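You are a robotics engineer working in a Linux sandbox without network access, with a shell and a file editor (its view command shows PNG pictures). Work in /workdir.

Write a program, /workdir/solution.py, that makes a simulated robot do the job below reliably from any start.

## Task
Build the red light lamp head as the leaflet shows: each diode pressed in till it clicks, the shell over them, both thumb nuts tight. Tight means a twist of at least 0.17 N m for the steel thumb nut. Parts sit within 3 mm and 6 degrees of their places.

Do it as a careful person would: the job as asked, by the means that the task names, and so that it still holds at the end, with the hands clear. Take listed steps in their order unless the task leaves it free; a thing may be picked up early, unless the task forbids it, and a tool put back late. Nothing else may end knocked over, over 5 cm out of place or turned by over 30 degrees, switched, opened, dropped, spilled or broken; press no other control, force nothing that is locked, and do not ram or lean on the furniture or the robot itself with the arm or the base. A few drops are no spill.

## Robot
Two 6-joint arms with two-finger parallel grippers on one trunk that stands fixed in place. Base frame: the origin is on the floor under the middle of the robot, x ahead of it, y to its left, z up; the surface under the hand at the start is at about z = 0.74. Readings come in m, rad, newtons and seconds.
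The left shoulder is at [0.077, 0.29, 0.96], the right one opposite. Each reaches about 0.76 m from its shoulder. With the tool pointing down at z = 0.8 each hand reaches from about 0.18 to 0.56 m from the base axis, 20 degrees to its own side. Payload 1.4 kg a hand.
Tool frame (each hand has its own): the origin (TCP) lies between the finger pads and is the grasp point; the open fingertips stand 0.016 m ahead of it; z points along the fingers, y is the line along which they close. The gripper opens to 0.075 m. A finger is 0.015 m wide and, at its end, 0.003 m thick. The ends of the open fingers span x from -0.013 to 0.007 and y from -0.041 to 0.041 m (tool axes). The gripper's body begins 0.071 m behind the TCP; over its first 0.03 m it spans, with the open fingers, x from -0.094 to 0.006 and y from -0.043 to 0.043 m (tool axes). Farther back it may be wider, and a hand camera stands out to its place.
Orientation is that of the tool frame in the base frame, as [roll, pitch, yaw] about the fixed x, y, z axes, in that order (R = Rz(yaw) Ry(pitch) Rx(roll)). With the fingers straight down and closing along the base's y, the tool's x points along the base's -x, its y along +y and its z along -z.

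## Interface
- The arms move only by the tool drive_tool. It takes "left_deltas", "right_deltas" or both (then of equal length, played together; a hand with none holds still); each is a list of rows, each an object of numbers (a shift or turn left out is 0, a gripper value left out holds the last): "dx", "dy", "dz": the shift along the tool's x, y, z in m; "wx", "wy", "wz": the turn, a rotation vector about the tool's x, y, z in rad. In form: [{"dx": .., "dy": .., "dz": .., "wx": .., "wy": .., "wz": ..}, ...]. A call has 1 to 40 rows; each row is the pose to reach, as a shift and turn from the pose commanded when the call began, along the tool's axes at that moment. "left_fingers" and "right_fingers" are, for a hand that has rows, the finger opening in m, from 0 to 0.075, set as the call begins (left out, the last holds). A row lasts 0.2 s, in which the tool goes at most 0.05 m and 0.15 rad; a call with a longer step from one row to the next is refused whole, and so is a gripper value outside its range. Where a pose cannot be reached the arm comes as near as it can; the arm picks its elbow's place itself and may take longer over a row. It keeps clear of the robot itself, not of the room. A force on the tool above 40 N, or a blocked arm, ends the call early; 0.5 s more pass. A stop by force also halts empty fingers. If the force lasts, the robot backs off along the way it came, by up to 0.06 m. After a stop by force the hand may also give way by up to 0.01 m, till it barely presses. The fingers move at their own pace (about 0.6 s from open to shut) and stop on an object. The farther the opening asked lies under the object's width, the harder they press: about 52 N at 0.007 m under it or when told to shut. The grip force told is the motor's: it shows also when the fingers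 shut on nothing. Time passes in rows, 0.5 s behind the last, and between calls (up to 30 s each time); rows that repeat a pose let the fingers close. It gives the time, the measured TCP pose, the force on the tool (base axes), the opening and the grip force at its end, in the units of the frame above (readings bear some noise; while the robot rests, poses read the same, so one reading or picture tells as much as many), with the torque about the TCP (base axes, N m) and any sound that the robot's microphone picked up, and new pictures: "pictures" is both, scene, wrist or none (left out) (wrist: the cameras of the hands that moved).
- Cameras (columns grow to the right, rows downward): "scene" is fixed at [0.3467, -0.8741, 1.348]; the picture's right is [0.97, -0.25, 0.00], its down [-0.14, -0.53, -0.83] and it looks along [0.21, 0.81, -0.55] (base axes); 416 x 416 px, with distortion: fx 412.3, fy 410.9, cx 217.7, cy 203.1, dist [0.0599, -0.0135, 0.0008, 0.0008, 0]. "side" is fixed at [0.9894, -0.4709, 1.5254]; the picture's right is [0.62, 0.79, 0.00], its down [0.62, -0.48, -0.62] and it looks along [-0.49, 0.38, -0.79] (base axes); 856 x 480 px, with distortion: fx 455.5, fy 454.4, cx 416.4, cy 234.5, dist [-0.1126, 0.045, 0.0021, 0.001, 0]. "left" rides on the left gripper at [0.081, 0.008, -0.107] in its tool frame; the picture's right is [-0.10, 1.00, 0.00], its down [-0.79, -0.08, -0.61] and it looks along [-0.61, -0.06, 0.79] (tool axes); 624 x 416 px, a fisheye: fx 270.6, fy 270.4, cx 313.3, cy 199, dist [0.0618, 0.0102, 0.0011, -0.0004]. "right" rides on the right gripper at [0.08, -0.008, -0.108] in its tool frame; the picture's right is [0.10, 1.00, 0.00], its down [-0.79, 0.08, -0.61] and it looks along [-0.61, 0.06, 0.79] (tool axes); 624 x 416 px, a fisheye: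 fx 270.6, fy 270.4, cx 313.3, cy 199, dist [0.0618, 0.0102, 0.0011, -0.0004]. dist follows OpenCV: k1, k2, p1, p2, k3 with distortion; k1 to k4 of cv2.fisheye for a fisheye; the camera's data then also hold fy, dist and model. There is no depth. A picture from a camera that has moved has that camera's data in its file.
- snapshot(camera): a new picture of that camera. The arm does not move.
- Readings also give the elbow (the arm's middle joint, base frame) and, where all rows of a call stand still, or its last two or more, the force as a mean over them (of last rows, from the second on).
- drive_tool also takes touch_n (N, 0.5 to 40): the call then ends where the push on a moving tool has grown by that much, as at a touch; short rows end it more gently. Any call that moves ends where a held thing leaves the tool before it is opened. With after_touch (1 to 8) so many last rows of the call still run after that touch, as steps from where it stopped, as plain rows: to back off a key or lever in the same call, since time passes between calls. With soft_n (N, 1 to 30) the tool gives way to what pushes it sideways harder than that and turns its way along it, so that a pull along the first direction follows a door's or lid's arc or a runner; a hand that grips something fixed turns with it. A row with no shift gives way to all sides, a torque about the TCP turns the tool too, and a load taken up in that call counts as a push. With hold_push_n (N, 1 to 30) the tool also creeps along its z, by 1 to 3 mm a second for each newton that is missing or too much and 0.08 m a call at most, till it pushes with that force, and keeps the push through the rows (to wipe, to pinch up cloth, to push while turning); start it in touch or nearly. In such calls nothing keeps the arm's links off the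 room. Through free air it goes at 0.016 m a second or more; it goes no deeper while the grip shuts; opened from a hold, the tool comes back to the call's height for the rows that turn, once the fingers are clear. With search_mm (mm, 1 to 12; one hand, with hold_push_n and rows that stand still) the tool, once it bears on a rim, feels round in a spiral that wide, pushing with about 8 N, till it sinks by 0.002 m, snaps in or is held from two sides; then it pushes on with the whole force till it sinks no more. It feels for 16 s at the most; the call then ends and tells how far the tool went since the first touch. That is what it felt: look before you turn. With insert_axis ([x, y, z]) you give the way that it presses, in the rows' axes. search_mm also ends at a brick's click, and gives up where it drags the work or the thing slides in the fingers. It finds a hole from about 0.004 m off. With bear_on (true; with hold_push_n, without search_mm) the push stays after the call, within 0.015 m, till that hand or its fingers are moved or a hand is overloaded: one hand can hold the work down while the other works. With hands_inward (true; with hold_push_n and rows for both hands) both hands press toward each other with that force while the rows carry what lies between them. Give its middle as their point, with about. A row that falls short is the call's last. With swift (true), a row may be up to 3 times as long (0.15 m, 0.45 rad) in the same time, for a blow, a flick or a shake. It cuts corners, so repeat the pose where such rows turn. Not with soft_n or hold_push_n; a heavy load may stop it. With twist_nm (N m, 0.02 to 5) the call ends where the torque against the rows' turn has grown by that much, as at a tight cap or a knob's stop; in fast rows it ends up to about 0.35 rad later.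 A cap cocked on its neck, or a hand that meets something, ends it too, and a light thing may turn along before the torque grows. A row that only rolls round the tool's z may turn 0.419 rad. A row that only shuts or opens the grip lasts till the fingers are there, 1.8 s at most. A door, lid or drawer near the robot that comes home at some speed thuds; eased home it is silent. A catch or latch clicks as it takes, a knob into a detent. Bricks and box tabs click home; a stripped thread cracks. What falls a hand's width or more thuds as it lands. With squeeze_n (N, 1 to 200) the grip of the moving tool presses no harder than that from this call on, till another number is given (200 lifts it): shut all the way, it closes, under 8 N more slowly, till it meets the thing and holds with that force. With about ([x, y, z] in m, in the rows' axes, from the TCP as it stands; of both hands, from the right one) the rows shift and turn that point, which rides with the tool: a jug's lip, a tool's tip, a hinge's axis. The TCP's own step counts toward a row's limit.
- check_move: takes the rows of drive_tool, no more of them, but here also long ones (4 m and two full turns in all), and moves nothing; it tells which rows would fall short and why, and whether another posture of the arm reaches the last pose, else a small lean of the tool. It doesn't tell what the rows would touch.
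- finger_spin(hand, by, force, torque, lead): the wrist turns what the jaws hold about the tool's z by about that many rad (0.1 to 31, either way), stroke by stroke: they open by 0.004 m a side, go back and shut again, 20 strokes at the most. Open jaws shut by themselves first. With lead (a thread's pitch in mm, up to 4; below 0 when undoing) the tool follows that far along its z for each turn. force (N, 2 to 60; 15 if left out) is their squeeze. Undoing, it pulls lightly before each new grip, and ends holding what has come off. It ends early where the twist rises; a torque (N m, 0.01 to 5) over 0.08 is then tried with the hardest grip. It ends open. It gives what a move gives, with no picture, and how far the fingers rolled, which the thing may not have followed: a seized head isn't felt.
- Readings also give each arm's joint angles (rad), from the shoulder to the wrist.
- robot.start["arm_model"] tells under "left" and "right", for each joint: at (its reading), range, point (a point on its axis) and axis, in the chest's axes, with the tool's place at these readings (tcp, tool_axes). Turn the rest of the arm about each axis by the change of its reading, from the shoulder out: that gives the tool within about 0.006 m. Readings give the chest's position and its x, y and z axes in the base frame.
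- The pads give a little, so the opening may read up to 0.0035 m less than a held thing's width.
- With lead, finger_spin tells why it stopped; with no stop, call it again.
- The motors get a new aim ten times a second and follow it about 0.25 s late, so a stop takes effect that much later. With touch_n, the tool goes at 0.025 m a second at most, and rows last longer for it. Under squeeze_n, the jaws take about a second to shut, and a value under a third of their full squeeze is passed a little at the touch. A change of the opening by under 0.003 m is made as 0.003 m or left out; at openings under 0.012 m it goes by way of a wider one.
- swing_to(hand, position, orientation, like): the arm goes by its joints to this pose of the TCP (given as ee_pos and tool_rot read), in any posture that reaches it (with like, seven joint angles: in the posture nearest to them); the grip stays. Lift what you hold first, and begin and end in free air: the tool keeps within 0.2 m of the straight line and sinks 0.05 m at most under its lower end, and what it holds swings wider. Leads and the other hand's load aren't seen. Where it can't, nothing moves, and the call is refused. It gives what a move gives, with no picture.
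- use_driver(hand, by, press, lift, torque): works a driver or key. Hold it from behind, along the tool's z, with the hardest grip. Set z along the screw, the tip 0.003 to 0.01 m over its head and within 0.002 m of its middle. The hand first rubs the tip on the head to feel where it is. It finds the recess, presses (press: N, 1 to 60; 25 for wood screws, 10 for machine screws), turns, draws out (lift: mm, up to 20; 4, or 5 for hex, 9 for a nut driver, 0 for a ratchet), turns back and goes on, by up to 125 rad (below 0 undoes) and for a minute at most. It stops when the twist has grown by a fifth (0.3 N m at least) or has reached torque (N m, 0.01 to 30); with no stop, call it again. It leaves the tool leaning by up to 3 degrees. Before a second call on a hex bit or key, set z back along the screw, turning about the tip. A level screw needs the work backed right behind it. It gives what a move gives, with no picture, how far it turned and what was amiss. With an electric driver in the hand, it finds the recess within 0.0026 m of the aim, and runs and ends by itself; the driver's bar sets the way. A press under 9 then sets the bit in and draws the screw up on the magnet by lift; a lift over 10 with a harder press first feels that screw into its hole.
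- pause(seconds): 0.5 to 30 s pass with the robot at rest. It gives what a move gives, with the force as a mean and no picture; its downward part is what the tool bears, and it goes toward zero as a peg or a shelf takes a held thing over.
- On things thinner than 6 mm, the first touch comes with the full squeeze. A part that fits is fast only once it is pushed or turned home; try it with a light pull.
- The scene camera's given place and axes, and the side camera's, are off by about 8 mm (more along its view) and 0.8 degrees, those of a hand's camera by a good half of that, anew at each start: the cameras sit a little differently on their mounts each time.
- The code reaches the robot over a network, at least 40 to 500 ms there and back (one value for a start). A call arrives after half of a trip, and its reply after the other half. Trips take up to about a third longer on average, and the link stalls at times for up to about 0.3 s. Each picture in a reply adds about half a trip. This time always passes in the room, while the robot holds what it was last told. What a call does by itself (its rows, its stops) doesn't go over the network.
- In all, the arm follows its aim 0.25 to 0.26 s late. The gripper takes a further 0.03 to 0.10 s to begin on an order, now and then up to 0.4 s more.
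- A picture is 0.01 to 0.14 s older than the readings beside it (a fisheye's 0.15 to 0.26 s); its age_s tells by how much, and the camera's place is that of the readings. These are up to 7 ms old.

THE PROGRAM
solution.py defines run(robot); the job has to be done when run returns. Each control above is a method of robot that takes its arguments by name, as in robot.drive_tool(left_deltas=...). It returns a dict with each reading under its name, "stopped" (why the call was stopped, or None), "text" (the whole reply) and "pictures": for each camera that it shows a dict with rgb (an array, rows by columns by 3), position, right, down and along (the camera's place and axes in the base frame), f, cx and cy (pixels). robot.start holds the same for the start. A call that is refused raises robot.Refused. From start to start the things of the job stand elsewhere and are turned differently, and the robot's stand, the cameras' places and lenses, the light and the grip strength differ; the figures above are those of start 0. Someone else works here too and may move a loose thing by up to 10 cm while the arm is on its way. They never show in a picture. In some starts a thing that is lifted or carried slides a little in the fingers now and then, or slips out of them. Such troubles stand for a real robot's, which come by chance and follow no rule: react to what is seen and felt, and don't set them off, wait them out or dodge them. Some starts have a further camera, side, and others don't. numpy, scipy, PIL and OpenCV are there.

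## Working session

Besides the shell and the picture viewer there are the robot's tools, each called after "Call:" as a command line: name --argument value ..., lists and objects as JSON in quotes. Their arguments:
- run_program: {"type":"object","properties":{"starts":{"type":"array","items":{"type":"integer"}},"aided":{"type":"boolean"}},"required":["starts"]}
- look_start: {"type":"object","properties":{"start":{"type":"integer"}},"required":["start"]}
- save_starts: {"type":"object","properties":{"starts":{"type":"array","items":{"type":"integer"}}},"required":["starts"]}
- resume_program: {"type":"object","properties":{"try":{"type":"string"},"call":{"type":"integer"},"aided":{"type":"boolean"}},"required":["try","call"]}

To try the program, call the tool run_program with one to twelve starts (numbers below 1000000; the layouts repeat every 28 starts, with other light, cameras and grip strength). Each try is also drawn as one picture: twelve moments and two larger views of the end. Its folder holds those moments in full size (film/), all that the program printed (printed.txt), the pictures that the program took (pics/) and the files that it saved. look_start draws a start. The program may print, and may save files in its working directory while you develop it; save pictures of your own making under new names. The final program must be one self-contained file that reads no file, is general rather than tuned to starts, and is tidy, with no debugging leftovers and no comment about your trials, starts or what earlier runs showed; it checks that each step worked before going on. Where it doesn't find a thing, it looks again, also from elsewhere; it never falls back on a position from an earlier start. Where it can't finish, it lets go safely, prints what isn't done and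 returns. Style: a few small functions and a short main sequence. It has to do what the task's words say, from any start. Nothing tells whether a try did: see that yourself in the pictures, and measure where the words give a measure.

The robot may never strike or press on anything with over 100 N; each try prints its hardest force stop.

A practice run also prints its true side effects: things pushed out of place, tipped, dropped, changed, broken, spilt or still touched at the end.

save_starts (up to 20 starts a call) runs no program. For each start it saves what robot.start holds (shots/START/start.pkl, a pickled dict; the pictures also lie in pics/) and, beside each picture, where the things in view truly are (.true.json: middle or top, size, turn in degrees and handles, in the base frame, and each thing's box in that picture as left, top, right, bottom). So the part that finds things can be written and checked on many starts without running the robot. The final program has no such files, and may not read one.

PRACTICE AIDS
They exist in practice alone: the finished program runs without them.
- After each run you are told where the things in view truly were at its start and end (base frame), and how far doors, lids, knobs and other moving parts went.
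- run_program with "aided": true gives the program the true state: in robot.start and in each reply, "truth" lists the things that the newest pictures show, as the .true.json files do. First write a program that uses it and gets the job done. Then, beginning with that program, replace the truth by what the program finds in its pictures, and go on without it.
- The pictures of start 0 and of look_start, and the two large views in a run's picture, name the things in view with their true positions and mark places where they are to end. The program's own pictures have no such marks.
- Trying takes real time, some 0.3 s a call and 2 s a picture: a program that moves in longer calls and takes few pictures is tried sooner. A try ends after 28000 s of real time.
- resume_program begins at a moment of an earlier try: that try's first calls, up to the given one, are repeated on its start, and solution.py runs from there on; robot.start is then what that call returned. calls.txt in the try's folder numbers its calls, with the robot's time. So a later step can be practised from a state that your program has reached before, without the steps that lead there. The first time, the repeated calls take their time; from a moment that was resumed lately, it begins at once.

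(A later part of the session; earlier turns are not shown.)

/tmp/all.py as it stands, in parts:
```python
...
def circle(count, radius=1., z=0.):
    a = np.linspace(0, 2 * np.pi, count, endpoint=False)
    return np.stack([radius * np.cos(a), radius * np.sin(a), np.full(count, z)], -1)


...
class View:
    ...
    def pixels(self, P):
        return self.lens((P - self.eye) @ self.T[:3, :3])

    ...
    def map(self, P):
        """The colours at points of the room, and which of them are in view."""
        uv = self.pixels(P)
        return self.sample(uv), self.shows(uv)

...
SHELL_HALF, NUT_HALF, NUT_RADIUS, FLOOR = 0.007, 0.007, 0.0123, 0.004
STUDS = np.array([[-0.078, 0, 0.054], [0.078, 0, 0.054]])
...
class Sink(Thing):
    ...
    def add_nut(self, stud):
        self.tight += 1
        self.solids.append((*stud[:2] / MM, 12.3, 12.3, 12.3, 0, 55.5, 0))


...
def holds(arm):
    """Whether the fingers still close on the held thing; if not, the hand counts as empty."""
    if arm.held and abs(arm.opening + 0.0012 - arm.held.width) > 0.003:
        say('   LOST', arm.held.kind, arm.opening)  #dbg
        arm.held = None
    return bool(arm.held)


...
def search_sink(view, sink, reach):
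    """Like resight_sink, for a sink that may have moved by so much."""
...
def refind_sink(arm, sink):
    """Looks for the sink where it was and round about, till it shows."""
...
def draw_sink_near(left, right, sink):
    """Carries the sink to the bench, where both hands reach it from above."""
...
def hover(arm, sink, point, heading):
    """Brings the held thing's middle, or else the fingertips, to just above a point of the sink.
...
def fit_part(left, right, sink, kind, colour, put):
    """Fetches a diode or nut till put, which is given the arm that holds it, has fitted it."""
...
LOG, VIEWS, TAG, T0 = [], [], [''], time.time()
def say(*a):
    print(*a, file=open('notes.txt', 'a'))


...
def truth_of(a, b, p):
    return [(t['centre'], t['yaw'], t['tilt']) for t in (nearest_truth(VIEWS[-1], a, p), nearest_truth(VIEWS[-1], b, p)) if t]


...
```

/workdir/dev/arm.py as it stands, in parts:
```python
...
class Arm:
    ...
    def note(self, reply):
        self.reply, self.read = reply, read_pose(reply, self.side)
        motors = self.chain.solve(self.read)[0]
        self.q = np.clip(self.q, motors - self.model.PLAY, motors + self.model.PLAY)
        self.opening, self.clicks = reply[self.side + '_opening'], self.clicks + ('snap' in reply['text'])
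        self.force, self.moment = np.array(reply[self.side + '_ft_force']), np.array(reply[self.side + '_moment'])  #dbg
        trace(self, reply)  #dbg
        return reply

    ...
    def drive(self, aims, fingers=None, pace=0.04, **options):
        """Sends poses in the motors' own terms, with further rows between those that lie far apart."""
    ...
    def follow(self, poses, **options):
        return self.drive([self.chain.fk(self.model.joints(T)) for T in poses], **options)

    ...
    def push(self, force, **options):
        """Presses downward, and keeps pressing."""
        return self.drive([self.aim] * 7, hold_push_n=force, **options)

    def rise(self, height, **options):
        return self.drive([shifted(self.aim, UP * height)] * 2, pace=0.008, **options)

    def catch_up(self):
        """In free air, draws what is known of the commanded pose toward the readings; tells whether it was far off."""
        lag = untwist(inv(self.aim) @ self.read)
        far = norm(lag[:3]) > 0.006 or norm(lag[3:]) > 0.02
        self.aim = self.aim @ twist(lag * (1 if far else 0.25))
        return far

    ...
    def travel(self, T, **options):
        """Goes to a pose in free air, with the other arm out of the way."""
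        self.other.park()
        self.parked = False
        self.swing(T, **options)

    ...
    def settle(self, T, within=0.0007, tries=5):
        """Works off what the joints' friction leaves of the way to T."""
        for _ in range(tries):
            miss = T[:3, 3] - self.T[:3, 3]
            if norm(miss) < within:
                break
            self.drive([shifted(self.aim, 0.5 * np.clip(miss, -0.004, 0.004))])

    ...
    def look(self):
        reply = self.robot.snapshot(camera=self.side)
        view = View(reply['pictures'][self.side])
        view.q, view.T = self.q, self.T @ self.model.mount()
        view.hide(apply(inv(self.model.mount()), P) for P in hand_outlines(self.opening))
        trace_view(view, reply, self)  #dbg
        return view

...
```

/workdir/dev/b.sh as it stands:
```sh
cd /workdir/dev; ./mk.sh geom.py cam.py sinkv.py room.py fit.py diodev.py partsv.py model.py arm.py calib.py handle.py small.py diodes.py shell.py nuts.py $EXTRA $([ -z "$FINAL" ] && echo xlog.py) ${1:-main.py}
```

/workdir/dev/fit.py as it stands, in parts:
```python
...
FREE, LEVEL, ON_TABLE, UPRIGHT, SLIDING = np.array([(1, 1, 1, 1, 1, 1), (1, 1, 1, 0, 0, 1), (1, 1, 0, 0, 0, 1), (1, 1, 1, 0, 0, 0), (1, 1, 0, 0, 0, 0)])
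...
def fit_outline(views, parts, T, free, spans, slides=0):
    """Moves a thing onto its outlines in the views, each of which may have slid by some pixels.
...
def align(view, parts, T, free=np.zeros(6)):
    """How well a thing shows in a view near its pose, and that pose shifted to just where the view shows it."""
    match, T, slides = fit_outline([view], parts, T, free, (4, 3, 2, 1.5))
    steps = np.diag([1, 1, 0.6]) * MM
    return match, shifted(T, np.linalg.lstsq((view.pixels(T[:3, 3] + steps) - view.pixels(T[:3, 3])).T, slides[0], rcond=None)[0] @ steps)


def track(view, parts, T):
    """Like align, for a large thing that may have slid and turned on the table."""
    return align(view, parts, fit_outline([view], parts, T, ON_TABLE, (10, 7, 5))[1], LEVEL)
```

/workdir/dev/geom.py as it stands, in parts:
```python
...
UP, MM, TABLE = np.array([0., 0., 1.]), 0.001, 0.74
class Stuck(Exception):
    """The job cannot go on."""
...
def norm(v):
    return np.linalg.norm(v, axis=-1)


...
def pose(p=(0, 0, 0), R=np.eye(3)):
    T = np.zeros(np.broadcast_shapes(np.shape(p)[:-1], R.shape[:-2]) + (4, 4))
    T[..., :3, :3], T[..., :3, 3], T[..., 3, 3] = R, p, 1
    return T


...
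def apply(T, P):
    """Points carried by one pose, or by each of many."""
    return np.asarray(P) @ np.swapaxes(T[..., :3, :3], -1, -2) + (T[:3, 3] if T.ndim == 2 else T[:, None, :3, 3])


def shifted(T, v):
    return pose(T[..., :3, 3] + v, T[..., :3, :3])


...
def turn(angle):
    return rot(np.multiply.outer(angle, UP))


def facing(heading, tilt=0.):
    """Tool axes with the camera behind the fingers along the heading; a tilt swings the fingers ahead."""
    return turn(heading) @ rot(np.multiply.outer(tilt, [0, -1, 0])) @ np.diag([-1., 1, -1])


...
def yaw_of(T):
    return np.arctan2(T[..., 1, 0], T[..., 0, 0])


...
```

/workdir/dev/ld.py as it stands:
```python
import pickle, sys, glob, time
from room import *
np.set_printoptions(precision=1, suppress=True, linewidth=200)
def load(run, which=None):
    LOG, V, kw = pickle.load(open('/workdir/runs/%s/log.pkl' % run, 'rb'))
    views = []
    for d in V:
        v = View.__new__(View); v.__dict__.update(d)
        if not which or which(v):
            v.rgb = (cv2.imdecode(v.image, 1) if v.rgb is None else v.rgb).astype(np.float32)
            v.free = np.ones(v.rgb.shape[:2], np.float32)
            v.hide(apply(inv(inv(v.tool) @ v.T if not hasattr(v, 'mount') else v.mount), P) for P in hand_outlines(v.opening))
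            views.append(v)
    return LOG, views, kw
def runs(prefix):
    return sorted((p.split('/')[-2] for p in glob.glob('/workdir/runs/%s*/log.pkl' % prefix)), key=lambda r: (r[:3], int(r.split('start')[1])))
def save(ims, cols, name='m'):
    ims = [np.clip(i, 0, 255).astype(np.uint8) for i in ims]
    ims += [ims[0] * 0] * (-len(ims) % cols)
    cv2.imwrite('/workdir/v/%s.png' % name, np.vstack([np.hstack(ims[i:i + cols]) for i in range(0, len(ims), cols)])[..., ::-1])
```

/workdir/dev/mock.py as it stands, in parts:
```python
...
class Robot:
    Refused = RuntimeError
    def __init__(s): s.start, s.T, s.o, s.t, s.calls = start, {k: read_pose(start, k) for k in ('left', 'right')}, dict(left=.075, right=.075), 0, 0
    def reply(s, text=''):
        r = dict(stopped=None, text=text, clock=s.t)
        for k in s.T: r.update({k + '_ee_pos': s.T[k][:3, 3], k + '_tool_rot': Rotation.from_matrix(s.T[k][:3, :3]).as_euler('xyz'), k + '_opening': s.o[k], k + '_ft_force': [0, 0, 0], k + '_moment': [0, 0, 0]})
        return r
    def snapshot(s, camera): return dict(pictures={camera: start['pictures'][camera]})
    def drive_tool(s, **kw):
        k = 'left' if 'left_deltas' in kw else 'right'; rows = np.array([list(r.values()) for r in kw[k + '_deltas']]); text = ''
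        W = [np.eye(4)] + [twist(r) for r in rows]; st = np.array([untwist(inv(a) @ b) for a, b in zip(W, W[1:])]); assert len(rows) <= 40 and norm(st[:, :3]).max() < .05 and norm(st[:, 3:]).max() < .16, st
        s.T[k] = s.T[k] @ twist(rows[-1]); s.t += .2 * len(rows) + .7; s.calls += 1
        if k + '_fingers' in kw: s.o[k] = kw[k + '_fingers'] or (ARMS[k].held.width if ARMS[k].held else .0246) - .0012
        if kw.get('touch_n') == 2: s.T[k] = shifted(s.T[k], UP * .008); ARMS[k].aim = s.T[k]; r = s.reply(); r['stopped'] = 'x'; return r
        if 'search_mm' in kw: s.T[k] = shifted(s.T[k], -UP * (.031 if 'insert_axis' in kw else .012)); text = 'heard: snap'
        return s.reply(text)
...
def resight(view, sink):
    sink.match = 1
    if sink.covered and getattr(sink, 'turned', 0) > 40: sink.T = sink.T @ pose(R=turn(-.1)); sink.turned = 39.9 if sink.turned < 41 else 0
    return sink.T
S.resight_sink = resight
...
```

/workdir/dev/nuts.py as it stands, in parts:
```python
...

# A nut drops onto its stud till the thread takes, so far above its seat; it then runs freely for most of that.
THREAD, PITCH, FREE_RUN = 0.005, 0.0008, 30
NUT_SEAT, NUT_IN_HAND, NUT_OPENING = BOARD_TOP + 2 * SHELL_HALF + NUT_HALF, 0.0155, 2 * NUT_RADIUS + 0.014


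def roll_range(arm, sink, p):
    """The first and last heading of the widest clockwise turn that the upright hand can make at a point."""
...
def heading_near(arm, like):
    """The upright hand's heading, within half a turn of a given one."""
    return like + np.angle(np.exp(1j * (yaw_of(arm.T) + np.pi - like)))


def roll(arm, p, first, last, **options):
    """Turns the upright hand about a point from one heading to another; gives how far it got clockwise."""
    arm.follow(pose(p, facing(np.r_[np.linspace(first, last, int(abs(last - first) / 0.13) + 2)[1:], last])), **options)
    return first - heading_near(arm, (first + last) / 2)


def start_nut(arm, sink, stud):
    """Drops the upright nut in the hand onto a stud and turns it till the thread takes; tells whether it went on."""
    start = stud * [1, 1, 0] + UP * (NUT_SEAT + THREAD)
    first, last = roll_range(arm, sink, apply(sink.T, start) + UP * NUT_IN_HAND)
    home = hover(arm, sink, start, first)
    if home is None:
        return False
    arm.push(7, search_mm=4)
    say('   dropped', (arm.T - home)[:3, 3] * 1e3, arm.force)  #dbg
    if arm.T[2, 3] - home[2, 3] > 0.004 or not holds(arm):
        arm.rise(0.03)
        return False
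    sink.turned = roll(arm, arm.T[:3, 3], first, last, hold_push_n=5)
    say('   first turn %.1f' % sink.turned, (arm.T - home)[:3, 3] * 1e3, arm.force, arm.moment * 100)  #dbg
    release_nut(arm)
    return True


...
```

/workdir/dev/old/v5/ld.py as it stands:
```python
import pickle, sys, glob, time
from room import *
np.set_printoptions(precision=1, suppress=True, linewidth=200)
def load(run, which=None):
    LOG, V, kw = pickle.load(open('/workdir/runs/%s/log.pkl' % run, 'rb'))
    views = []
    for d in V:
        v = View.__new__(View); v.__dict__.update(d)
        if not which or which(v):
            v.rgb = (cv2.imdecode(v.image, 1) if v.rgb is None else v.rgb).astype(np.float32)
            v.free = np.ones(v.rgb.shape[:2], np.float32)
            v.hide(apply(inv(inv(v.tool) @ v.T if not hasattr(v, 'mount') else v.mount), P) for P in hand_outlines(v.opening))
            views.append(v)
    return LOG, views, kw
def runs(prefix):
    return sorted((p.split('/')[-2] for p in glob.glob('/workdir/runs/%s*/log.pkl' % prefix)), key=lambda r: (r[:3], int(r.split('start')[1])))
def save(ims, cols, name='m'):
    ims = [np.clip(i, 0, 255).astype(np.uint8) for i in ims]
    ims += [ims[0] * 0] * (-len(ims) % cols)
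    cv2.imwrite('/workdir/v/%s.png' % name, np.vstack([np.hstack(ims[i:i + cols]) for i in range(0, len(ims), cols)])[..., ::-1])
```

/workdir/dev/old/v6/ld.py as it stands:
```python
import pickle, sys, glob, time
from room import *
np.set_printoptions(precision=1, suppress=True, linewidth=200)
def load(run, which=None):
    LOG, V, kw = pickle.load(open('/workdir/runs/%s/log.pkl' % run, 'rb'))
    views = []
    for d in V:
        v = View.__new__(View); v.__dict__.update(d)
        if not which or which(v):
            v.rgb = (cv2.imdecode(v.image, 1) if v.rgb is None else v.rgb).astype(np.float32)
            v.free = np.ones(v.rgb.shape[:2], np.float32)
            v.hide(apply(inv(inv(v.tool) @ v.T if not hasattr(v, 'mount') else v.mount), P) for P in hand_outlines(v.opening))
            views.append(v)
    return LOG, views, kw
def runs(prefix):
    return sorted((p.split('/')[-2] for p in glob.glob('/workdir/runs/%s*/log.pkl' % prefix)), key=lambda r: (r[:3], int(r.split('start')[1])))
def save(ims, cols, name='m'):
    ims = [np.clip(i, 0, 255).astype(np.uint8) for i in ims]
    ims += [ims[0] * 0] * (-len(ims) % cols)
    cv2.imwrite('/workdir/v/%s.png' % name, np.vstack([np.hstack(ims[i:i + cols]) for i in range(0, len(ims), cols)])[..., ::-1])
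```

View /workdir/v/m.png

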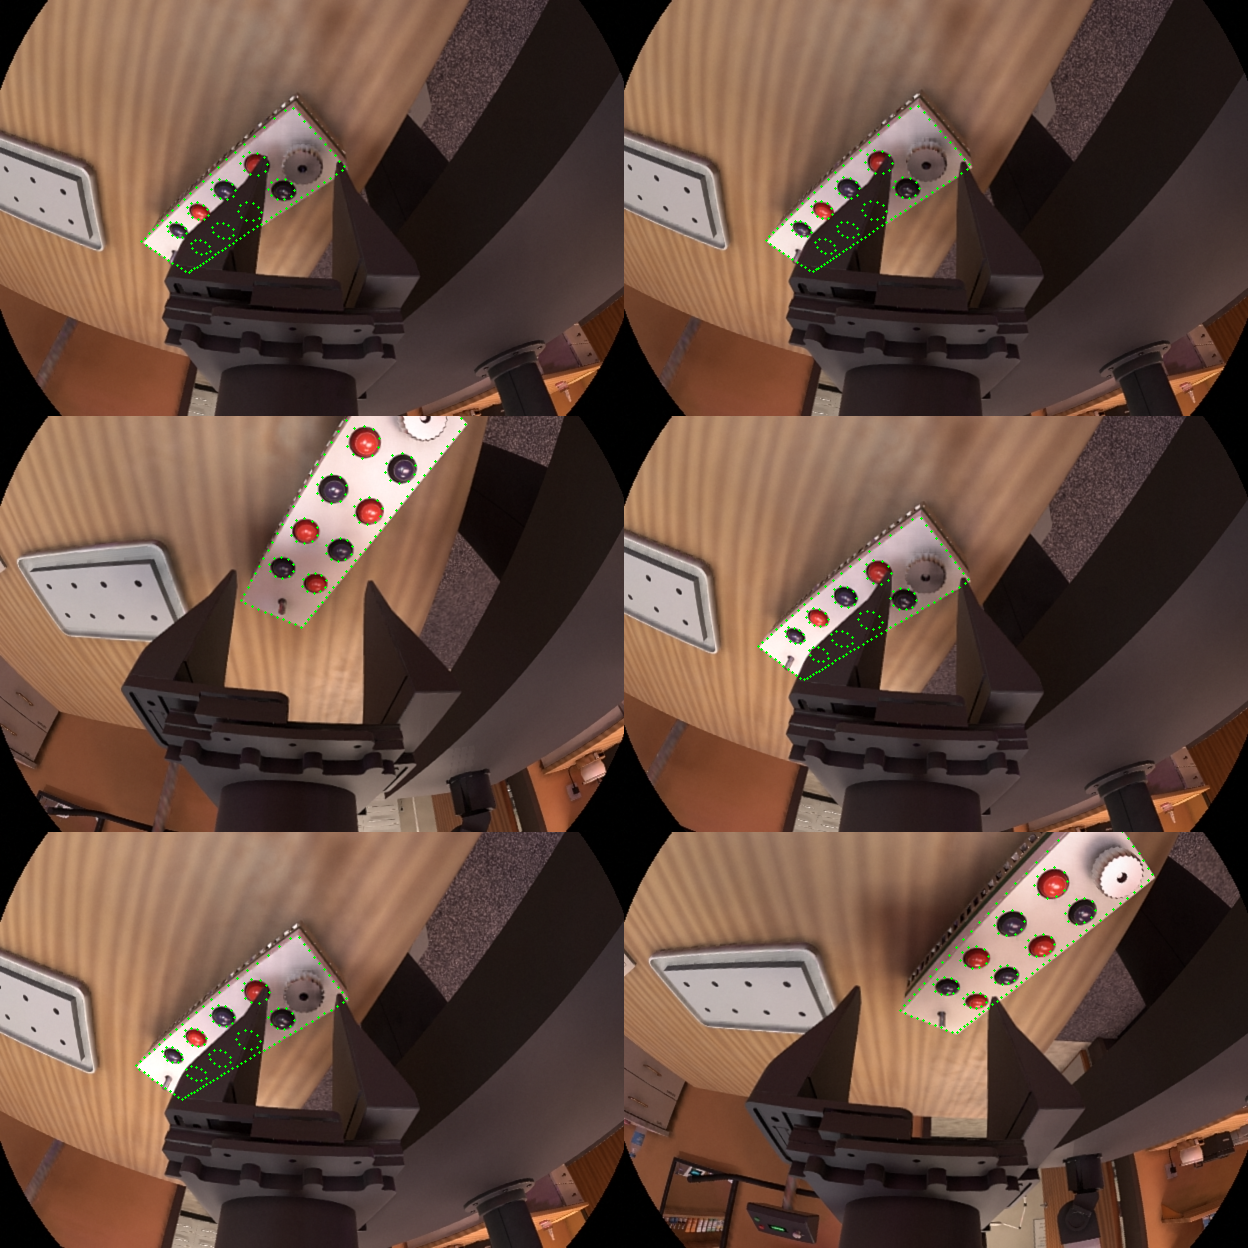

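```bash
cd /workdir/dev; python3 - <<'E'
import re
s=open('fit.py').read()
s=s.replace("""    return align(view, parts, fit_outline([view], parts, T, ON_TABLE, (10, 7, 5))[1], LEVEL)
""","""    starts = T, fit_outline([view], parts, T, ON_TABLE, (10, 7, 5))[1]
    return max((align(view, parts, start, LEVEL) for start in starts), key=lambda f: f[0])
""")
open('fit.py','w').write(s)
s=open('arm.py').read()
s=s.replace("""        self.force, self.moment = np.array(reply[self.side + '_ft_force']), np.array(reply[self.side + '_moment'])  #dbg
""","""        self.twist = reply[self.side + '_moment'][2]
        self.force, self.moment = np.array(reply[self.side + '_ft_force']), np.array(reply[self.side + '_moment'])  #dbg
""")
open('arm.py','w').write(s)
s=open('nuts.py').read()
head=s[:s.index('def start_nut')]
head=head.replace("""# A nut drops onto its stud till the thread takes, so far above its seat; it then runs freely for most of that.
THREAD, PITCH, FREE_RUN = 0.005, 0.0008, 30
""","""# A nut drops onto its stud till the thread takes, so far above its seat; it then runs freely for most of that.
THREAD, PITCH, FREE_RUN = 0.005, 0.0008, 34
# The twist that a nut has to withstand, with a margin over the 0.17 N m asked for.
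TIGHT = 0.23
""")
body='''class Nut:
    """A nut on its stud: how far it has been turned, and the twists that the wrist read while it ran freely."""

    def __init__(self, sink, stud):
        self.sink, self.stud, self.turned, self.idle = sink, stud, 0, []

    @property
    def middle(self):
        return self.stud * [1, 1, 0] + UP * (NUT_SEAT + max(THREAD - self.turned * PITCH / (2 * np.pi), 0))


def start_nut(arm, nut):
    """Drops the upright nut in the hand onto its stud and turns it till the thread takes; tells whether it went on."""
    nut.turned = 0
    first, last = roll_range(arm, nut.sink, apply(nut.sink.T, nut.middle) + UP * NUT_IN_HAND)
    home = hover(arm, nut.sink, nut.middle, first)
    if home is None:
        return False
    arm.push(7, search_mm=4)
    say('   dropped', (arm.T - home)[:3, 3] * 1e3, arm.force)  #dbg
    if arm.T[2, 3] - home[2, 3] > 0.004 or not holds(arm):
        arm.rise(0.03)
        return False
    nut.turned = roll(arm, arm.T[:3, 3], first, last, hold_push_n=5)
    say('   first turn %.1f' % nut.turned, (arm.T - home)[:3, 3] * 1e3, arm.force, arm.moment * 100)  #dbg
    release_nut(arm)
    return True


def release_nut(arm):
    arm.push(1.5)
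    arm.drive([shifted(arm.aim, UP * 0.002)] * 3, NUT_OPENING)
    arm.held = None
    arm.rise(0.012)
    arm.catch_up()


def turn_back(arm, sink, grip):
    """Turns the open hand back above a point of the lamp; gives that point as a picture shows it, and the range of the turn."""
    for _ in range(5):
        p = apply(sink.T, grip)
        first, last = roll_range(arm, sink, p)
        if norm(arm.T[:3, 3] - p - UP * 0.014) > 0.015:
            arm.travel(pose(p + UP * 0.03, facing(first)), fingers=NUT_OPENING)
        roll(arm, p + UP * 0.014, heading_near(arm, (first + last) / 2), first)
        arm.catch_up()
        S = search_sink(arm.look(), sink, 0.12)
        if S is not None and norm(apply(S, grip) - p) < 0.01:
            return apply(S, grip), first, last
        say('   no lamp %.2f' % sink.match)  #dbg
        arm.rise(0.03)
        refind_sink(arm, sink)
    return p, first, last


def grip_nut(arm, nut):
    """Grips a nut on its stud with the wrist turned back; gives the hand's place and the range of its turn, or None."""
    for _ in range(3):
        p, first, last = turn_back(arm, nut.sink, nut.middle + UP * NUT_IN_HAND)
        say('   regrip t=%.0f match %.2f yaw %.1f' % (arm.reply['clock'], nut.sink.match, np.degrees(yaw_of(nut.sink.T))), p * 1e3, truth_of('sink', 'nut', p))  #dbg
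        T = pose(p, facing(first))
        arm.follow([pose(np.r_[p[:2], arm.T[2, 3]], T[:3, :3]), shifted(T, UP * 0.012), T, T], pace=0.005)
        arm.settle(T, tries=2)
        arm.grip(0)
        if abs(arm.opening + 0.0012 - 2 * NUT_RADIUS) < 0.003:
            return p, first, last
        say('   bad grip', arm.opening)  #dbg
        release_nut(arm)


def run_down(arm, nut):
    """Turns a started nut in long light strokes to just above its seat; tells whether it stayed on its stud."""
    for _ in range(40):
        grip = grip_nut(arm, nut)
        if not grip:
            return False
        p, first, last = grip
        nut.turned += roll(arm, p, first, max(last, first + nut.turned - FREE_RUN), hold_push_n=4)
        nut.idle.append(arm.twist)
        say('   stroke to %.1f' % nut.turned, (arm.T[:3, 3] - p) * 1e3, arm.force, 'Mz %.2f' % arm.twist)  #dbg
        release_nut(arm)
        if nut.turned > FREE_RUN - 0.5:
            return True
    raise Stuck('a nut could not be turned')


def twist_on(arm, nut, p, heading, last):
    """Turns the gripped nut by small steps, bearing down so that the lamp stays; yields the twist against each step."""
    resisted = 0
    arm.push(14)
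    while heading - 0.2 > last and resisted < 6 and arm.T[2, 3] > p[2] - 0.005 and not arm.reply['stopped']:
        turned = roll(arm, np.r_[p[:2], arm.T[2, 3]], heading, heading - 0.2, hold_push_n=14 + resisted)
        twist = arm.twist - np.median(nut.idle)
        heading, nut.turned, resisted = heading - turned, nut.turned + turned, resisted + (twist > TIGHT / 2)
        say('   step %.2f turned %.1f twist %.2f' % (turned, nut.turned, twist), (arm.T[:3, 3] - p) * 1e3, arm.force, 'open %.1f' % (arm.opening * 1e3))  #dbg
        yield twist


def tighten(arm, nut):
    """Turns a nut on till it has withstood the twist twice; tells whether it did."""
    withstood = 0
    for _ in range(20):
        grip = grip_nut(arm, nut)
        if not grip:
            return False
        for twist in twist_on(arm, nut, *grip):
            withstood += twist > TIGHT
            if withstood == 2:
                break
        release_nut(arm)
        if withstood == 2:
            if VIEWS[-1].truth: arm.look(); say('   tight', truth_of('sink', 'nut', grip[0]))  #dbg
            arm.rise(0.03)
            return True
    raise Stuck('a nut did not get tight')


def fit_nuts(left, right, sink):
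    """Fits both nuts, and goes over the first again since the second may have eased it."""
    nuts = [Nut(sink, stud) for stud in STUDS]
    for nut in nuts:
        TAG[0] = 'nut%d' % (nut.stud[0] > 0)  #dbg
        draw_sink_near(left, right, sink)
        fit_part(left, right, sink, 'nut', 'steel', lambda arm: start_nut(arm, nut) and run_down(arm, nut) and tighten(arm, nut))
        sink.add_nut(nut.stud)
        say('DONE nut', 'real %.0f' % (time.time() - T0))  #dbg
    draw_sink_near(left, right, sink)
    if not tighten(right, nuts[0]):
        raise Stuck('the first nut could not be checked again')
'''
open('nuts.py','w').write(head+body)
E
grep -n "def twist" geom.py; sed -n 1,98p geom.py
```

```text
48:def twist(x):
"""Builds the red light lamp head: diodes into the heat sink, the shell over them, both thumb nuts tight."""
import cv2
import numpy as np
from scipy.spatial.transform import Rotation

rad = np.radians
UP, MM, TABLE = np.array([0., 0., 1.]), 0.001, 0.74


class Stuck(Exception):
    """The job cannot go on."""


# ---------------------------------------------------------------- poses and fitting

def norm(v):
    return np.linalg.norm(v, axis=-1)


def unit(v):
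    return np.asarray(v) / (norm(v)[..., None] + 1e-12)


def rot(v):
    v = np.asarray(v, float)
    return cv2.Rodrigues(v)[0] if v.ndim == 1 else Rotation.from_rotvec(v).as_matrix()


def pose(p=(0, 0, 0), R=np.eye(3)):
    T = np.zeros(np.broadcast_shapes(np.shape(p)[:-1], R.shape[:-2]) + (4, 4))
    T[..., :3, :3], T[..., :3, 3], T[..., 3, 3] = R, p, 1
    return T


def inv(T):
    return np.linalg.inv(T)


def apply(T, P):
    """Points carried by one pose, or by each of many."""
    return np.asarray(P) @ np.swapaxes(T[..., :3, :3], -1, -2) + (T[:3, 3] if T.ndim == 2 else T[:, None, :3, 3])


def shifted(T, v):
    return pose(T[..., :3, 3] + v, T[..., :3, :3])


def twist(x):
    return pose(x[:3], rot(x[3:6]))


def untwist(T):
    return np.r_[T[:3, 3], Rotation.from_matrix(T[:3, :3]).as_rotvec()]


def turn(angle):
    return rot(np.multiply.outer(angle, UP))


def facing(heading, tilt=0.):
    """Tool axes with the camera behind the fingers along the heading; a tilt swings the fingers ahead."""
    return turn(heading) @ rot(np.multiply.outer(tilt, [0, -1, 0])) @ np.diag([-1., 1, -1])


def on_table(x, y, yaw=0.):
    return pose(np.stack([x, y, np.full_like(x, TABLE, float)], -1), turn(yaw))


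def yaw_of(T):
    return np.arctan2(T[..., 1, 0], T[..., 0, 0])


def grid(*values):
    """All combinations of the values, as one flat array for each."""
    return [a.ravel() for a in np.meshgrid(*values, indexing='ij')]


def circle(count, radius=1., z=0.):
    a = np.linspace(0, 2 * np.pi, count, endpoint=False)
    return np.stack([radius * np.cos(a), radius * np.sin(a), np.full(count, z)], -1)


def peak(values):
    """Index of the largest value along the last axis, refined between samples."""
    k = np.clip(values.argmax(-1), 1, values.shape[-1] - 2)
    a, b, c = (np.take_along_axis(values, (k + d)[..., None], -1)[..., 0] for d in (-1, 0, 1))
    return k + np.clip(0.5 * (a - c) / np.minimum(a - 2 * b + c, -1e-9), -1, 1)


def gauss_newton(miss, x, steps, soft):
    """Least squares from x; misses beyond soft count less. Gives the solution, the misses and their slopes."""
    x = np.array(x, float)
    for _ in range(steps):
        r = miss(x)
        w = 1 / np.sqrt(1 + (r / soft) ** 2)
        J = np.stack([(miss(x + 1e-5 * e) - r) / 1e-5 for e in np.eye(len(x))], -1) * w[:, None]
        x -= np.linalg.lstsq(J, r * w, rcond=None)[0]
    return x, miss(x), J
```

```bash
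cd /workdir/dev; python3 - <<'E'
s=open('nuts.py').read()
s=s.replace("arm.twist","arm.torque").replace("        twist = arm.torque","        felt = arm.torque").replace("(twist > TIGHT / 2)","(felt > TIGHT / 2)").replace("nut.turned, twist)","nut.turned, felt)").replace("yield twist","yield felt")
s=s.replace("for twist in twist_on","for felt in twist_on").replace("withstood += twist > TIGHT","withstood += felt > TIGHT")
s=s.replace('"""A nut on its stud: how far it has been turned, and the twists that the wrist read while it ran freely."""','"""A nut on its stud: which arm has turned it how far, and the twists that the wrist read while it ran freely."""')
s=s.replace("self.sink, self.stud, self.turned, self.idle = sink, stud, 0, []","self.sink, self.stud, self.arm, self.turned, self.idle = sink, stud, None, 0, []")
s=s.replace("    nut.turned = 0\n","    nut.arm, nut.turned, nut.idle = arm, 0, []\n").replace("tighten(right, nuts[0])","tighten(nuts[0].arm, nuts[0])")
open('nuts.py','w').write(s)
s=open('arm.py').read()
s=s.replace("self.twist = reply","self.torque = reply")
open('arm.py','w').write(s)
s=open('mock.py').read()
s=s.replace("k + '_moment': [0, 0, 0]","k + '_moment': [0, 0, s.mz]").replace("    Refused = RuntimeError\n","    Refused = RuntimeError\n    mz = 0\n")
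s=s.replace("        if 'search_mm' in kw:","        s.steps = getattr(s, 'steps', 0) + (kw.get('hold_push_n', 0) >= 14 and 'search_mm' not in kw and abs(rows[-1][5]) > .1); s.steps *= 'search_mm' not in kw; s.mz = .3 * (s.steps > 17 and kw.get('hold_push_n', 0) >= 14)\n        if 'search_mm' in kw:")
s=s.replace("    if sink.covered and getattr(sink, 'turned', 0) > 40: sink.T = sink.T @ pose(R=turn(-.1)); sink.turned = 39.9 if sink.turned < 41 else 0\n","")
open('mock.py','w').write(s)
E
./b.sh; timeout 550 python3 mock.py; tail -32 /tmp/mock/notes.txt | cut -c1-150
```

```text
built 1854
time 1308.8999999999921 calls 557 cpu 16.704695224761963 pictures 133
   step 0.20 turned 37.0 twist 0.00 [-0.6  0.3  0.6] [0 0 0] open 23.4
   [t=1270.4 nut1] ['']
   step 0.20 turned 37.2 twist 0.00 [-0.6  0.3  0.4] [0 0 0] open 23.4
   [t=1271.7 nut1] ['']
   step 0.20 turned 37.4 twist 0.00 [-0.6  0.3  0.2] [0 0 0] open 23.4
   [t=1273.0 nut1] ['']
   step 0.20 turned 37.6 twist 0.30 [-0.6  0.3  0. ] [0 0 0] open 23.4
   [t=1274.3 nut1] ['']
   step 0.20 turned 37.8 twist 0.30 [-0.5  0.3 -0.2] [0 0 0] open 23.4
   [t=1276.4 nut1] ['']
   [t=1277.7 nut1] ['']
   [t=1279.0 nut1] ['']
   [t=1280.7 nut1] ['']
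DONE nut real 17
   [t=1282.4 nut1] ['']
bench [300.5 -40.3 740. ] 59.90833342287338 0.3432519484202073
   [t=1288.1 nut1] ['']
   [t=1289.2 nut1] ['']
   regrip t=1289 match 1.00 yaw 59.9 [ 261.4 -107.8  804.2] []
   [t=1291.1 nut1] ['']
   [t=1292.4 nut1] ['']
   [t=1294.5 nut1] ['']
   [t=1295.8 nut1] ['']
   step 0.20 turned 38.0 twist 0.30 [-0.3  0.3  0.2] [0 0 0] open 23.4
   [t=1297.1 nut1] ['']
   step 0.20 turned 38.2 twist 0.30 [-0.3  0.3  0.3] [0 0 0] open 23.4
   [t=1299.2 nut1] ['']
   [t=1300.5 nut1] ['']
   [t=1301.8 nut1] ['']
   [t=1303.5 nut1] ['']
   [t=1305.2 nut1] ['']
   [t=1308.9 nut1] ['']
```

```bash
cd /workdir/dev; sed -n 1,135p ../runs/032_start5/notes.txt | grep -v "hover miss\|down: miss\|went since\|pressed" | cut -c1-330
```

```text
cal t=4 [(19, 0, 0, 0.0), (484, 9, 8, 0.94)] [ 467.2 -246.7] -11.940600576809981
tray 0.91 0.51 [490.5  -0.8]
dish 0.89 0.87 [ 493.2 -407.7]
shell 0.82 [ 492.8 -380.8  748.6] [ 0.  -0.1 57. ]
survey t=67 [('b', 347, -99, 748, 0.96), ('r', 333, 2, 749, 0.9), ('r', 563, 24, 758, 1.0), ('r', 446, -53, 752, 0.9), ('b', 562, -23, 757, 1.0), ('r', 436, 94, 748, 0.94), ('b', 510, 92, 749, 0.94), ('b', 492, 55, 757, 0.78)]
   take: seen shift [0.  0.  0.4] miss [-0.4 -0.4  0.1  0.2  0.   0.2] F [0.4 0.3 0.2]
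bench [257.6 -37.1 740. ] 89.89932536110283 1.7227885144604063
cal t=134 [(317, 5, 5, 0.94), (259, 9, 8, 0.96)] [253.6 -37.2] 90.32828396630475
tray 0.89 0.56 [485.3   4. ]
dish 0.88 0.75 [ 490.9 -407.2]
shell 0.79 [ 490.4 -379.5  751.1] [-0.   0.3 57. ]
nut 0.52 0.65 [ 566.4 -448.7  751. ]
nut 0.52 0.64 [ 491.6 -439.2  751. ]
survey t=230 [('r', 328, 4, 747, 0.98), ('b', 502, 95, 746, 0.91), ('b', 553, -19, 756, 1.01), ('r', 553, 27, 756, 1.0), ('b', 344, -98, 746, 0.98), ('r', 427, 95, 746, 0.87), ('b', 484, 58, 753, 0.79), ('r', 442, -50, 753, 0.69), ('b', 512, 103, 748, 0.59), ('b', 632, 390, 770, 0.61)]
d0 t=253 v48 red [326.7   3.2 747.6] tilt 90 az -14 m 0.95 tries 0 ('true', [-11.3, 2.2, -0.4], 90)
   plan left lean 90 at [ 0.  0. 12.] w 0.016 0.014 tilt -0 roll -1 cost 6.6 of 6.8
   take: seen shift [-1.3  0.  -0.2] miss [-0.3  0.  -0.4  0.1  0.3  0.1] F [-0.7  0.7 -0.1]
   stage at [340. 120.] heading -105 option 2 cost 0.3
d0 t=286 v51 red [340.9 120.6 748.1] tilt 90 az 75 m 0.89 tries -2 ('true', [-12.1, 2.6, 0.1], 90)
   plan left lean -40 at [ 1.1  0.  14.3] w 0.016 0.014 tilt 50 roll -0 cost 2.6 of 2.8
   take: seen shift [ 0.4  0.2 -0.4] miss [-0.1  0.4  0.1  0.   0.3  0.3] F [-0.3  0.3  0.6]
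   stage at [320. 100.] heading 45 option 0 cost 0.4
d0 t=322 v54 red [320.2  99.6 752.3] tilt 0 az 0 m 0.97 tries -2 ('true', [-11.8, 2.6, -0.7], 0)
   plan left lean 0 at [ 0.  0. 15.] w 0.016 0.014 tilt -0 roll 0 cost 0.8 of 0.9
   take: seen shift [ 0.9 -0.6 -0.1] miss [ 0.1  0.1 -0.2 -0.1  0.   0.1] F [-0.4  0.1  1.6]
DONE 0 real 366
   not found [441.6 -50.3 752.5]
d3 t=378 v63 red [426.9  95.5 746.4] tilt 90 az -89 m 0.90 tries 0 ('true', [-12.1, 4.5, -1.6], 90)
   plan left lean 90 at [ 3.   0.  13.5] w 0.016 0.014 tilt 0 roll -1 cost 6.6 of 7.0
   take: seen shift [-0.1 -0.3  0.1] miss [ 0.4  0.2  0.1 -0.1  0.1 -0.1] F [-0.2  0.1 -0.4]
   stage at [320. 120.] heading -105 option 2 cost 0.5
d3 t=418 v66 red [321.6 119.6 747.9] tilt 90 az 75 m 0.86 tries -2 ('true', [-12.4, 2.6, -0.1], 90)
   plan left lean -40 at [ 1.1  0.  14.3] w 0.016 0.014 tilt 50 roll -0 cost 2.6 of 2.8
   take: seen shift [ 0.5  0.2 -0.4] miss [ 0.3  0.4  0.1 -0.1  0.2  0.2] F [-0.1  0.2  0.7]
   stage at [320. 100.] heading 30 option 0 cost 0.4
d3 t=452 v69 red [320.6  98.5 752.5] tilt 0 az 0 m 0.98 tries -2 ('true', [-12.4, 1.5, -0.5], 0)
   plan left lean 0 at [ 0.  0. 15.] w 0.016 0.014 tilt -0 roll 0 cost 0.8 of 0.8
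   take: seen shift [ 0.7  0.7 -0.2] miss [-0.3  1.   0.2 -0.2 -0.   0.3] F [-1.   0.5 -0.2]
DONE 3 real 502
d4 t=495 v75 red [570.7  38.7 758.9] tilt 0 az 0 m 0.99 tries 0 ('true', [6.7, 15.7, -0.1], 0)
   plan left lean 30 at [ 4.5  0.  14.6] w 0.016 0.014 tilt 30 roll 0 cost 2.5 of 2.7
   take: seen shift [-2.9 -1.3 -1.5] miss [-0.3  0.1 -0.1  0.   0.2 -0.1] F [-1.1  1.2 -0.7]
   stage at [320. 100.] heading 45 option 0 cost 0.3
d4 t=530 v78 red [317.   96.8 751.7] tilt 0 az 0 m 0.97 tries -2 ('true', [-12.0, 2.8, -1.3], 0)
   plan left lean 0 at [ 0.  0. 15.] w 0.016 0.014 tilt -0 roll 0 cost 0.8 of 0.9
   take: seen shift [-1.1 -0.1 -0.2] miss [ 0.1  0.   0.2 -0.1 -0.   0. ] F [-0.8  0.6 -0.6]
   [t=570.1 d4] ['heard: snap']
DONE 4 real 617
tray 0.87 0.51 [484.9   4.3]
dish 0.88 0.79 [ 490.  -408.9]
shell 0.80 [ 490.2 -380.5  751.5] [-0.1  0.  57. ]
nut 0.54 0.65 [ 565.8 -450.   751. ]
nut 0.53 0.79 [ 491.4 -439.8  751. ]
survey t=633 [('b', 554, -20, 757, 0.96), ('b', 505, 97, 746, 0.88), ('b', 343, -98, 745, 0.79), ('r', 442, -49, 753, 0.68), ('b', 484, 57, 751, 0.66)]
   not found [442.1 -49.3 752.5]
tray 0.92 0.68 [483.6   3.5]
dish 0.85 0.77 [ 490.1 -405.5]
shell 0.77 [ 490.1 -379.4  751.1] [ 0.   0.6 57. ]
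nut 0.48 0.56 [ 565.7 -450.1  751. ]
nut 0.47 0.60 [ 491.1 -440.   751. ]
survey t=711 [('b', 501, 94, 745, 0.98), ('b', 553, -21, 754, 1.02), ('b', 358, -189, 747, 0.88), ('r', 436, -53, 760, 0.98), ('b', 483, 57, 752, 0.78)]
   not found [436.3 -52.6 760.3]
tray 0.90 0.60 [485.    5.1]
dish 0.87 0.72 [ 489.8 -406.2]
shell 0.76 [ 490.3 -379.1  751.6] [-0.1  0.3 57. ]
nut 0.51 0.84 [ 566.  -449.9  751. ]
nut 0.46 0.93 [ 491.5 -439.7  751. ]
survey t=803 [('b', 358, -189, 747, 0.95), ('b', 554, -19, 757, 0.99), ('b', 503, 97, 746, 0.86), ('r', 441, -51, 750, 0.85), ('b', 487, 62, 752, 0.74)]
   not found [440.8 -50.5 750.4]
tray 0.91 0.66 [483.7   3.1]
dish 0.89 0.80 [ 490.3 -408.1]
shell 0.81 [ 490.6 -380.1  751.2] [-0.1  0.4 57. ]
nut 0.55 0.77 [ 492.2 -440.1  751. ]
nut 0.43 0.64 [ 567.2 -450.2  751. ]
survey t=893 [('b', 554, -19, 756, 0.98), ('b', 358, -189, 747, 0.93), ('b', 501, 96, 746, 1.0), ('r', 439, -52, 749, 0.87), ('b', 483, 58, 752, 0.83), ('r', 211, -72, 747, 0.62)]
   not found [210.7 -71.8 747.3]
   not found [438.9 -51.9 749.4]
tray 0.88 0.50 [484.1   3.4]
dish 0.87 0.80 [ 490.2 -406.8]
shell 0.74 [ 490.5 -378.9  751.2] [-0.1  0.4 57. ]
nut 0.55 0.58 [ 491.9 -439.8  751. ]
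nut 0.52 0.66 [ 566.3 -450.   751. ]
survey t=991 [('b', 359, -189, 746, 0.96), ('b', 553, -20, 758, 0.93), ('b', 502, 95, 745, 0.88), ('r', 443, -50, 748, 0.81), ('b', 512, 102, 749, 0.65), ('b', 494, 83, 767, 0.73), ('b', 483, 58, 755, 0.63)]
   not found [442.6 -49.6 747.7]
tray 0.87 0.53 [483.4   4.6]
dish 0.85 0.77 [ 490.  -407.9]
shell 0.77 [ 490.2 -379.8  751.1] [-0.1  0.6 57. ]
nut 0.54 0.73 [ 491.7 -440.   751. ]
nut 0.53 0.69 [ 566.4 -450.2  751. ]
survey t=1079 [('b', 500, 95, 744, 0.93), ('b', 358, -189, 747, 0.83), ('r', 446, -52, 743, 0.87), ('b', 481, 57, 754, 0.61), ('b', 566, -11, 758, 0.58)]
   not found [445.8 -51.9 742.9]
tray 0.90 0.63 [484.1   4. ]
dish 0.84 0.77 [ 490.2 -407.8]
shell 0.73 [ 490.  -379.7  751. ] [-0.1  0.5 57. ]
nut 0.54 0.67 [ 491. -440.  751.]
nut 0.53 0.64 [ 566.  -450.3  751. ]
survey t=1171 [('b', 501, 95, 745, 0.97), ('b', 555, -19, 756, 0.95), ('b', 358, -189, 747, 0.93), ('r', 440, -50, 751, 0.81), ('b', 484, 59, 752, 0.74), ('r', 264, -73, 790, 0.68)]
   not found [264.  -72.8 790.5]
   not found [440.2 -50.2 750.7]
tray 0.91 0.69 [483.3   3. ]
dish 0.89 0.77 [ 490.4 -406.9]
shell 0.81 [ 490.5 -379.8  751.8] [-0.1  0.4 57. ]
nut 0.49 0.80 [ 565.5 -450.6  751. ]
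nut 0.49 0.79 [ 490.9 -440.2  751. ]
survey t=1272 [('b', 357, -188, 747, 0.99), ('b', 554, -21, 754, 0.97), ('b', 501, 95, 745, 0.95), ('r', 440, -51, 751, 0.84), ('b', 483, 58, 752, 0.81)]
d7 t=1300 v205 red [451.3 -48.4 747.1] tilt 85 az 179 m 0.67 tries 0 ('true', [2.3, 5.6, -4.9], 90)
   no plan
   not found [451.3 -48.4 747.1]
tray 0.90 0.60 [483.3   4.4]
dish 0.88 0.86 [ 490.  -407.8]
shell 0.80 [ 490.7 -380.2  751.1] [-0.2  0.3 57. ]
nut 0.50 0.93 [ 491.5 -440.4  751. ]
nut 0.48 0.81 [ 566.4 -450.2  751. ]
survey t=1378 [('b', 358, -189, 747, 0.92), ('r', 442, -50, 749, 0.85), ('b', 501, 95, 747, 0.79), ('b', 489, 61, 753, 0.62), ('b', 559, -15, 760, 0.69)]
   not found [442.3 -50.4 749.1]
tray 0.91 0.67 [483.8   3.9]
dish 0.88 0.82 [ 490.6 -407.1]
shell 0.79 [ 490.6 -379.4  751.4] [-0.1  0.3 57. ]
nut 0.53 0.68 [ 491.8 -440.   751. ]
```

```bash
cd /workdir/dev; cat > a22.py <<'E'
from ld import *
from partsv import *
LOG, V, kw = load('032_start5', lambda v: 365 < v.clock < 376 or 633 < v.clock < 655 or 711<v.clock<730)
print([(v.n, round(v.clock), v.side) for v in V])
ims=[]
for v in V:
    t=[t for t in v.truth if t['name'].endswith('diode') and norm(np.array(t['centre'])[:2]-[.449,-.054])<.02]
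    p=np.array([.442,-.05,.752]); u=v.pixels(p[None])[0]
    im=v.rgb.copy().astype(np.uint8); cv2.circle(im,tuple(map(int,u)),2,(0,255,0),-1)
    cv2.putText(im,'%d %s'%(v.n,v.side),(10,30),0,.8,(255,255,255),2)
    print(v.n, t and (t[0]['centre'],t[0]['tilt'],t[0]['yaw']), norm(v.eye-p))
    ims.append(im)
save(ims[:9],3)
E
python3 a22.py
```

```text
[(61, 369, 'left'), (62, 375, 'left'), (94, 650, 'left'), (95, 655, 'left'), (109, 729, 'left')]
61 ([0.449, -0.054, 0.752], 90, 93.0) 0.2451063231978539
62 ([0.449, -0.054, 0.752], 90, 93.0) 0.1940470974756252
94 ([0.449, -0.054, 0.752], 90, 93.0) 0.14883297829802875
95 ([0.449, -0.054, 0.752], 90, 93.0) 0.13439408613075104
109 ([0.449, -0.054, 0.752], 90, 93.0) 0.13887028240482935
```

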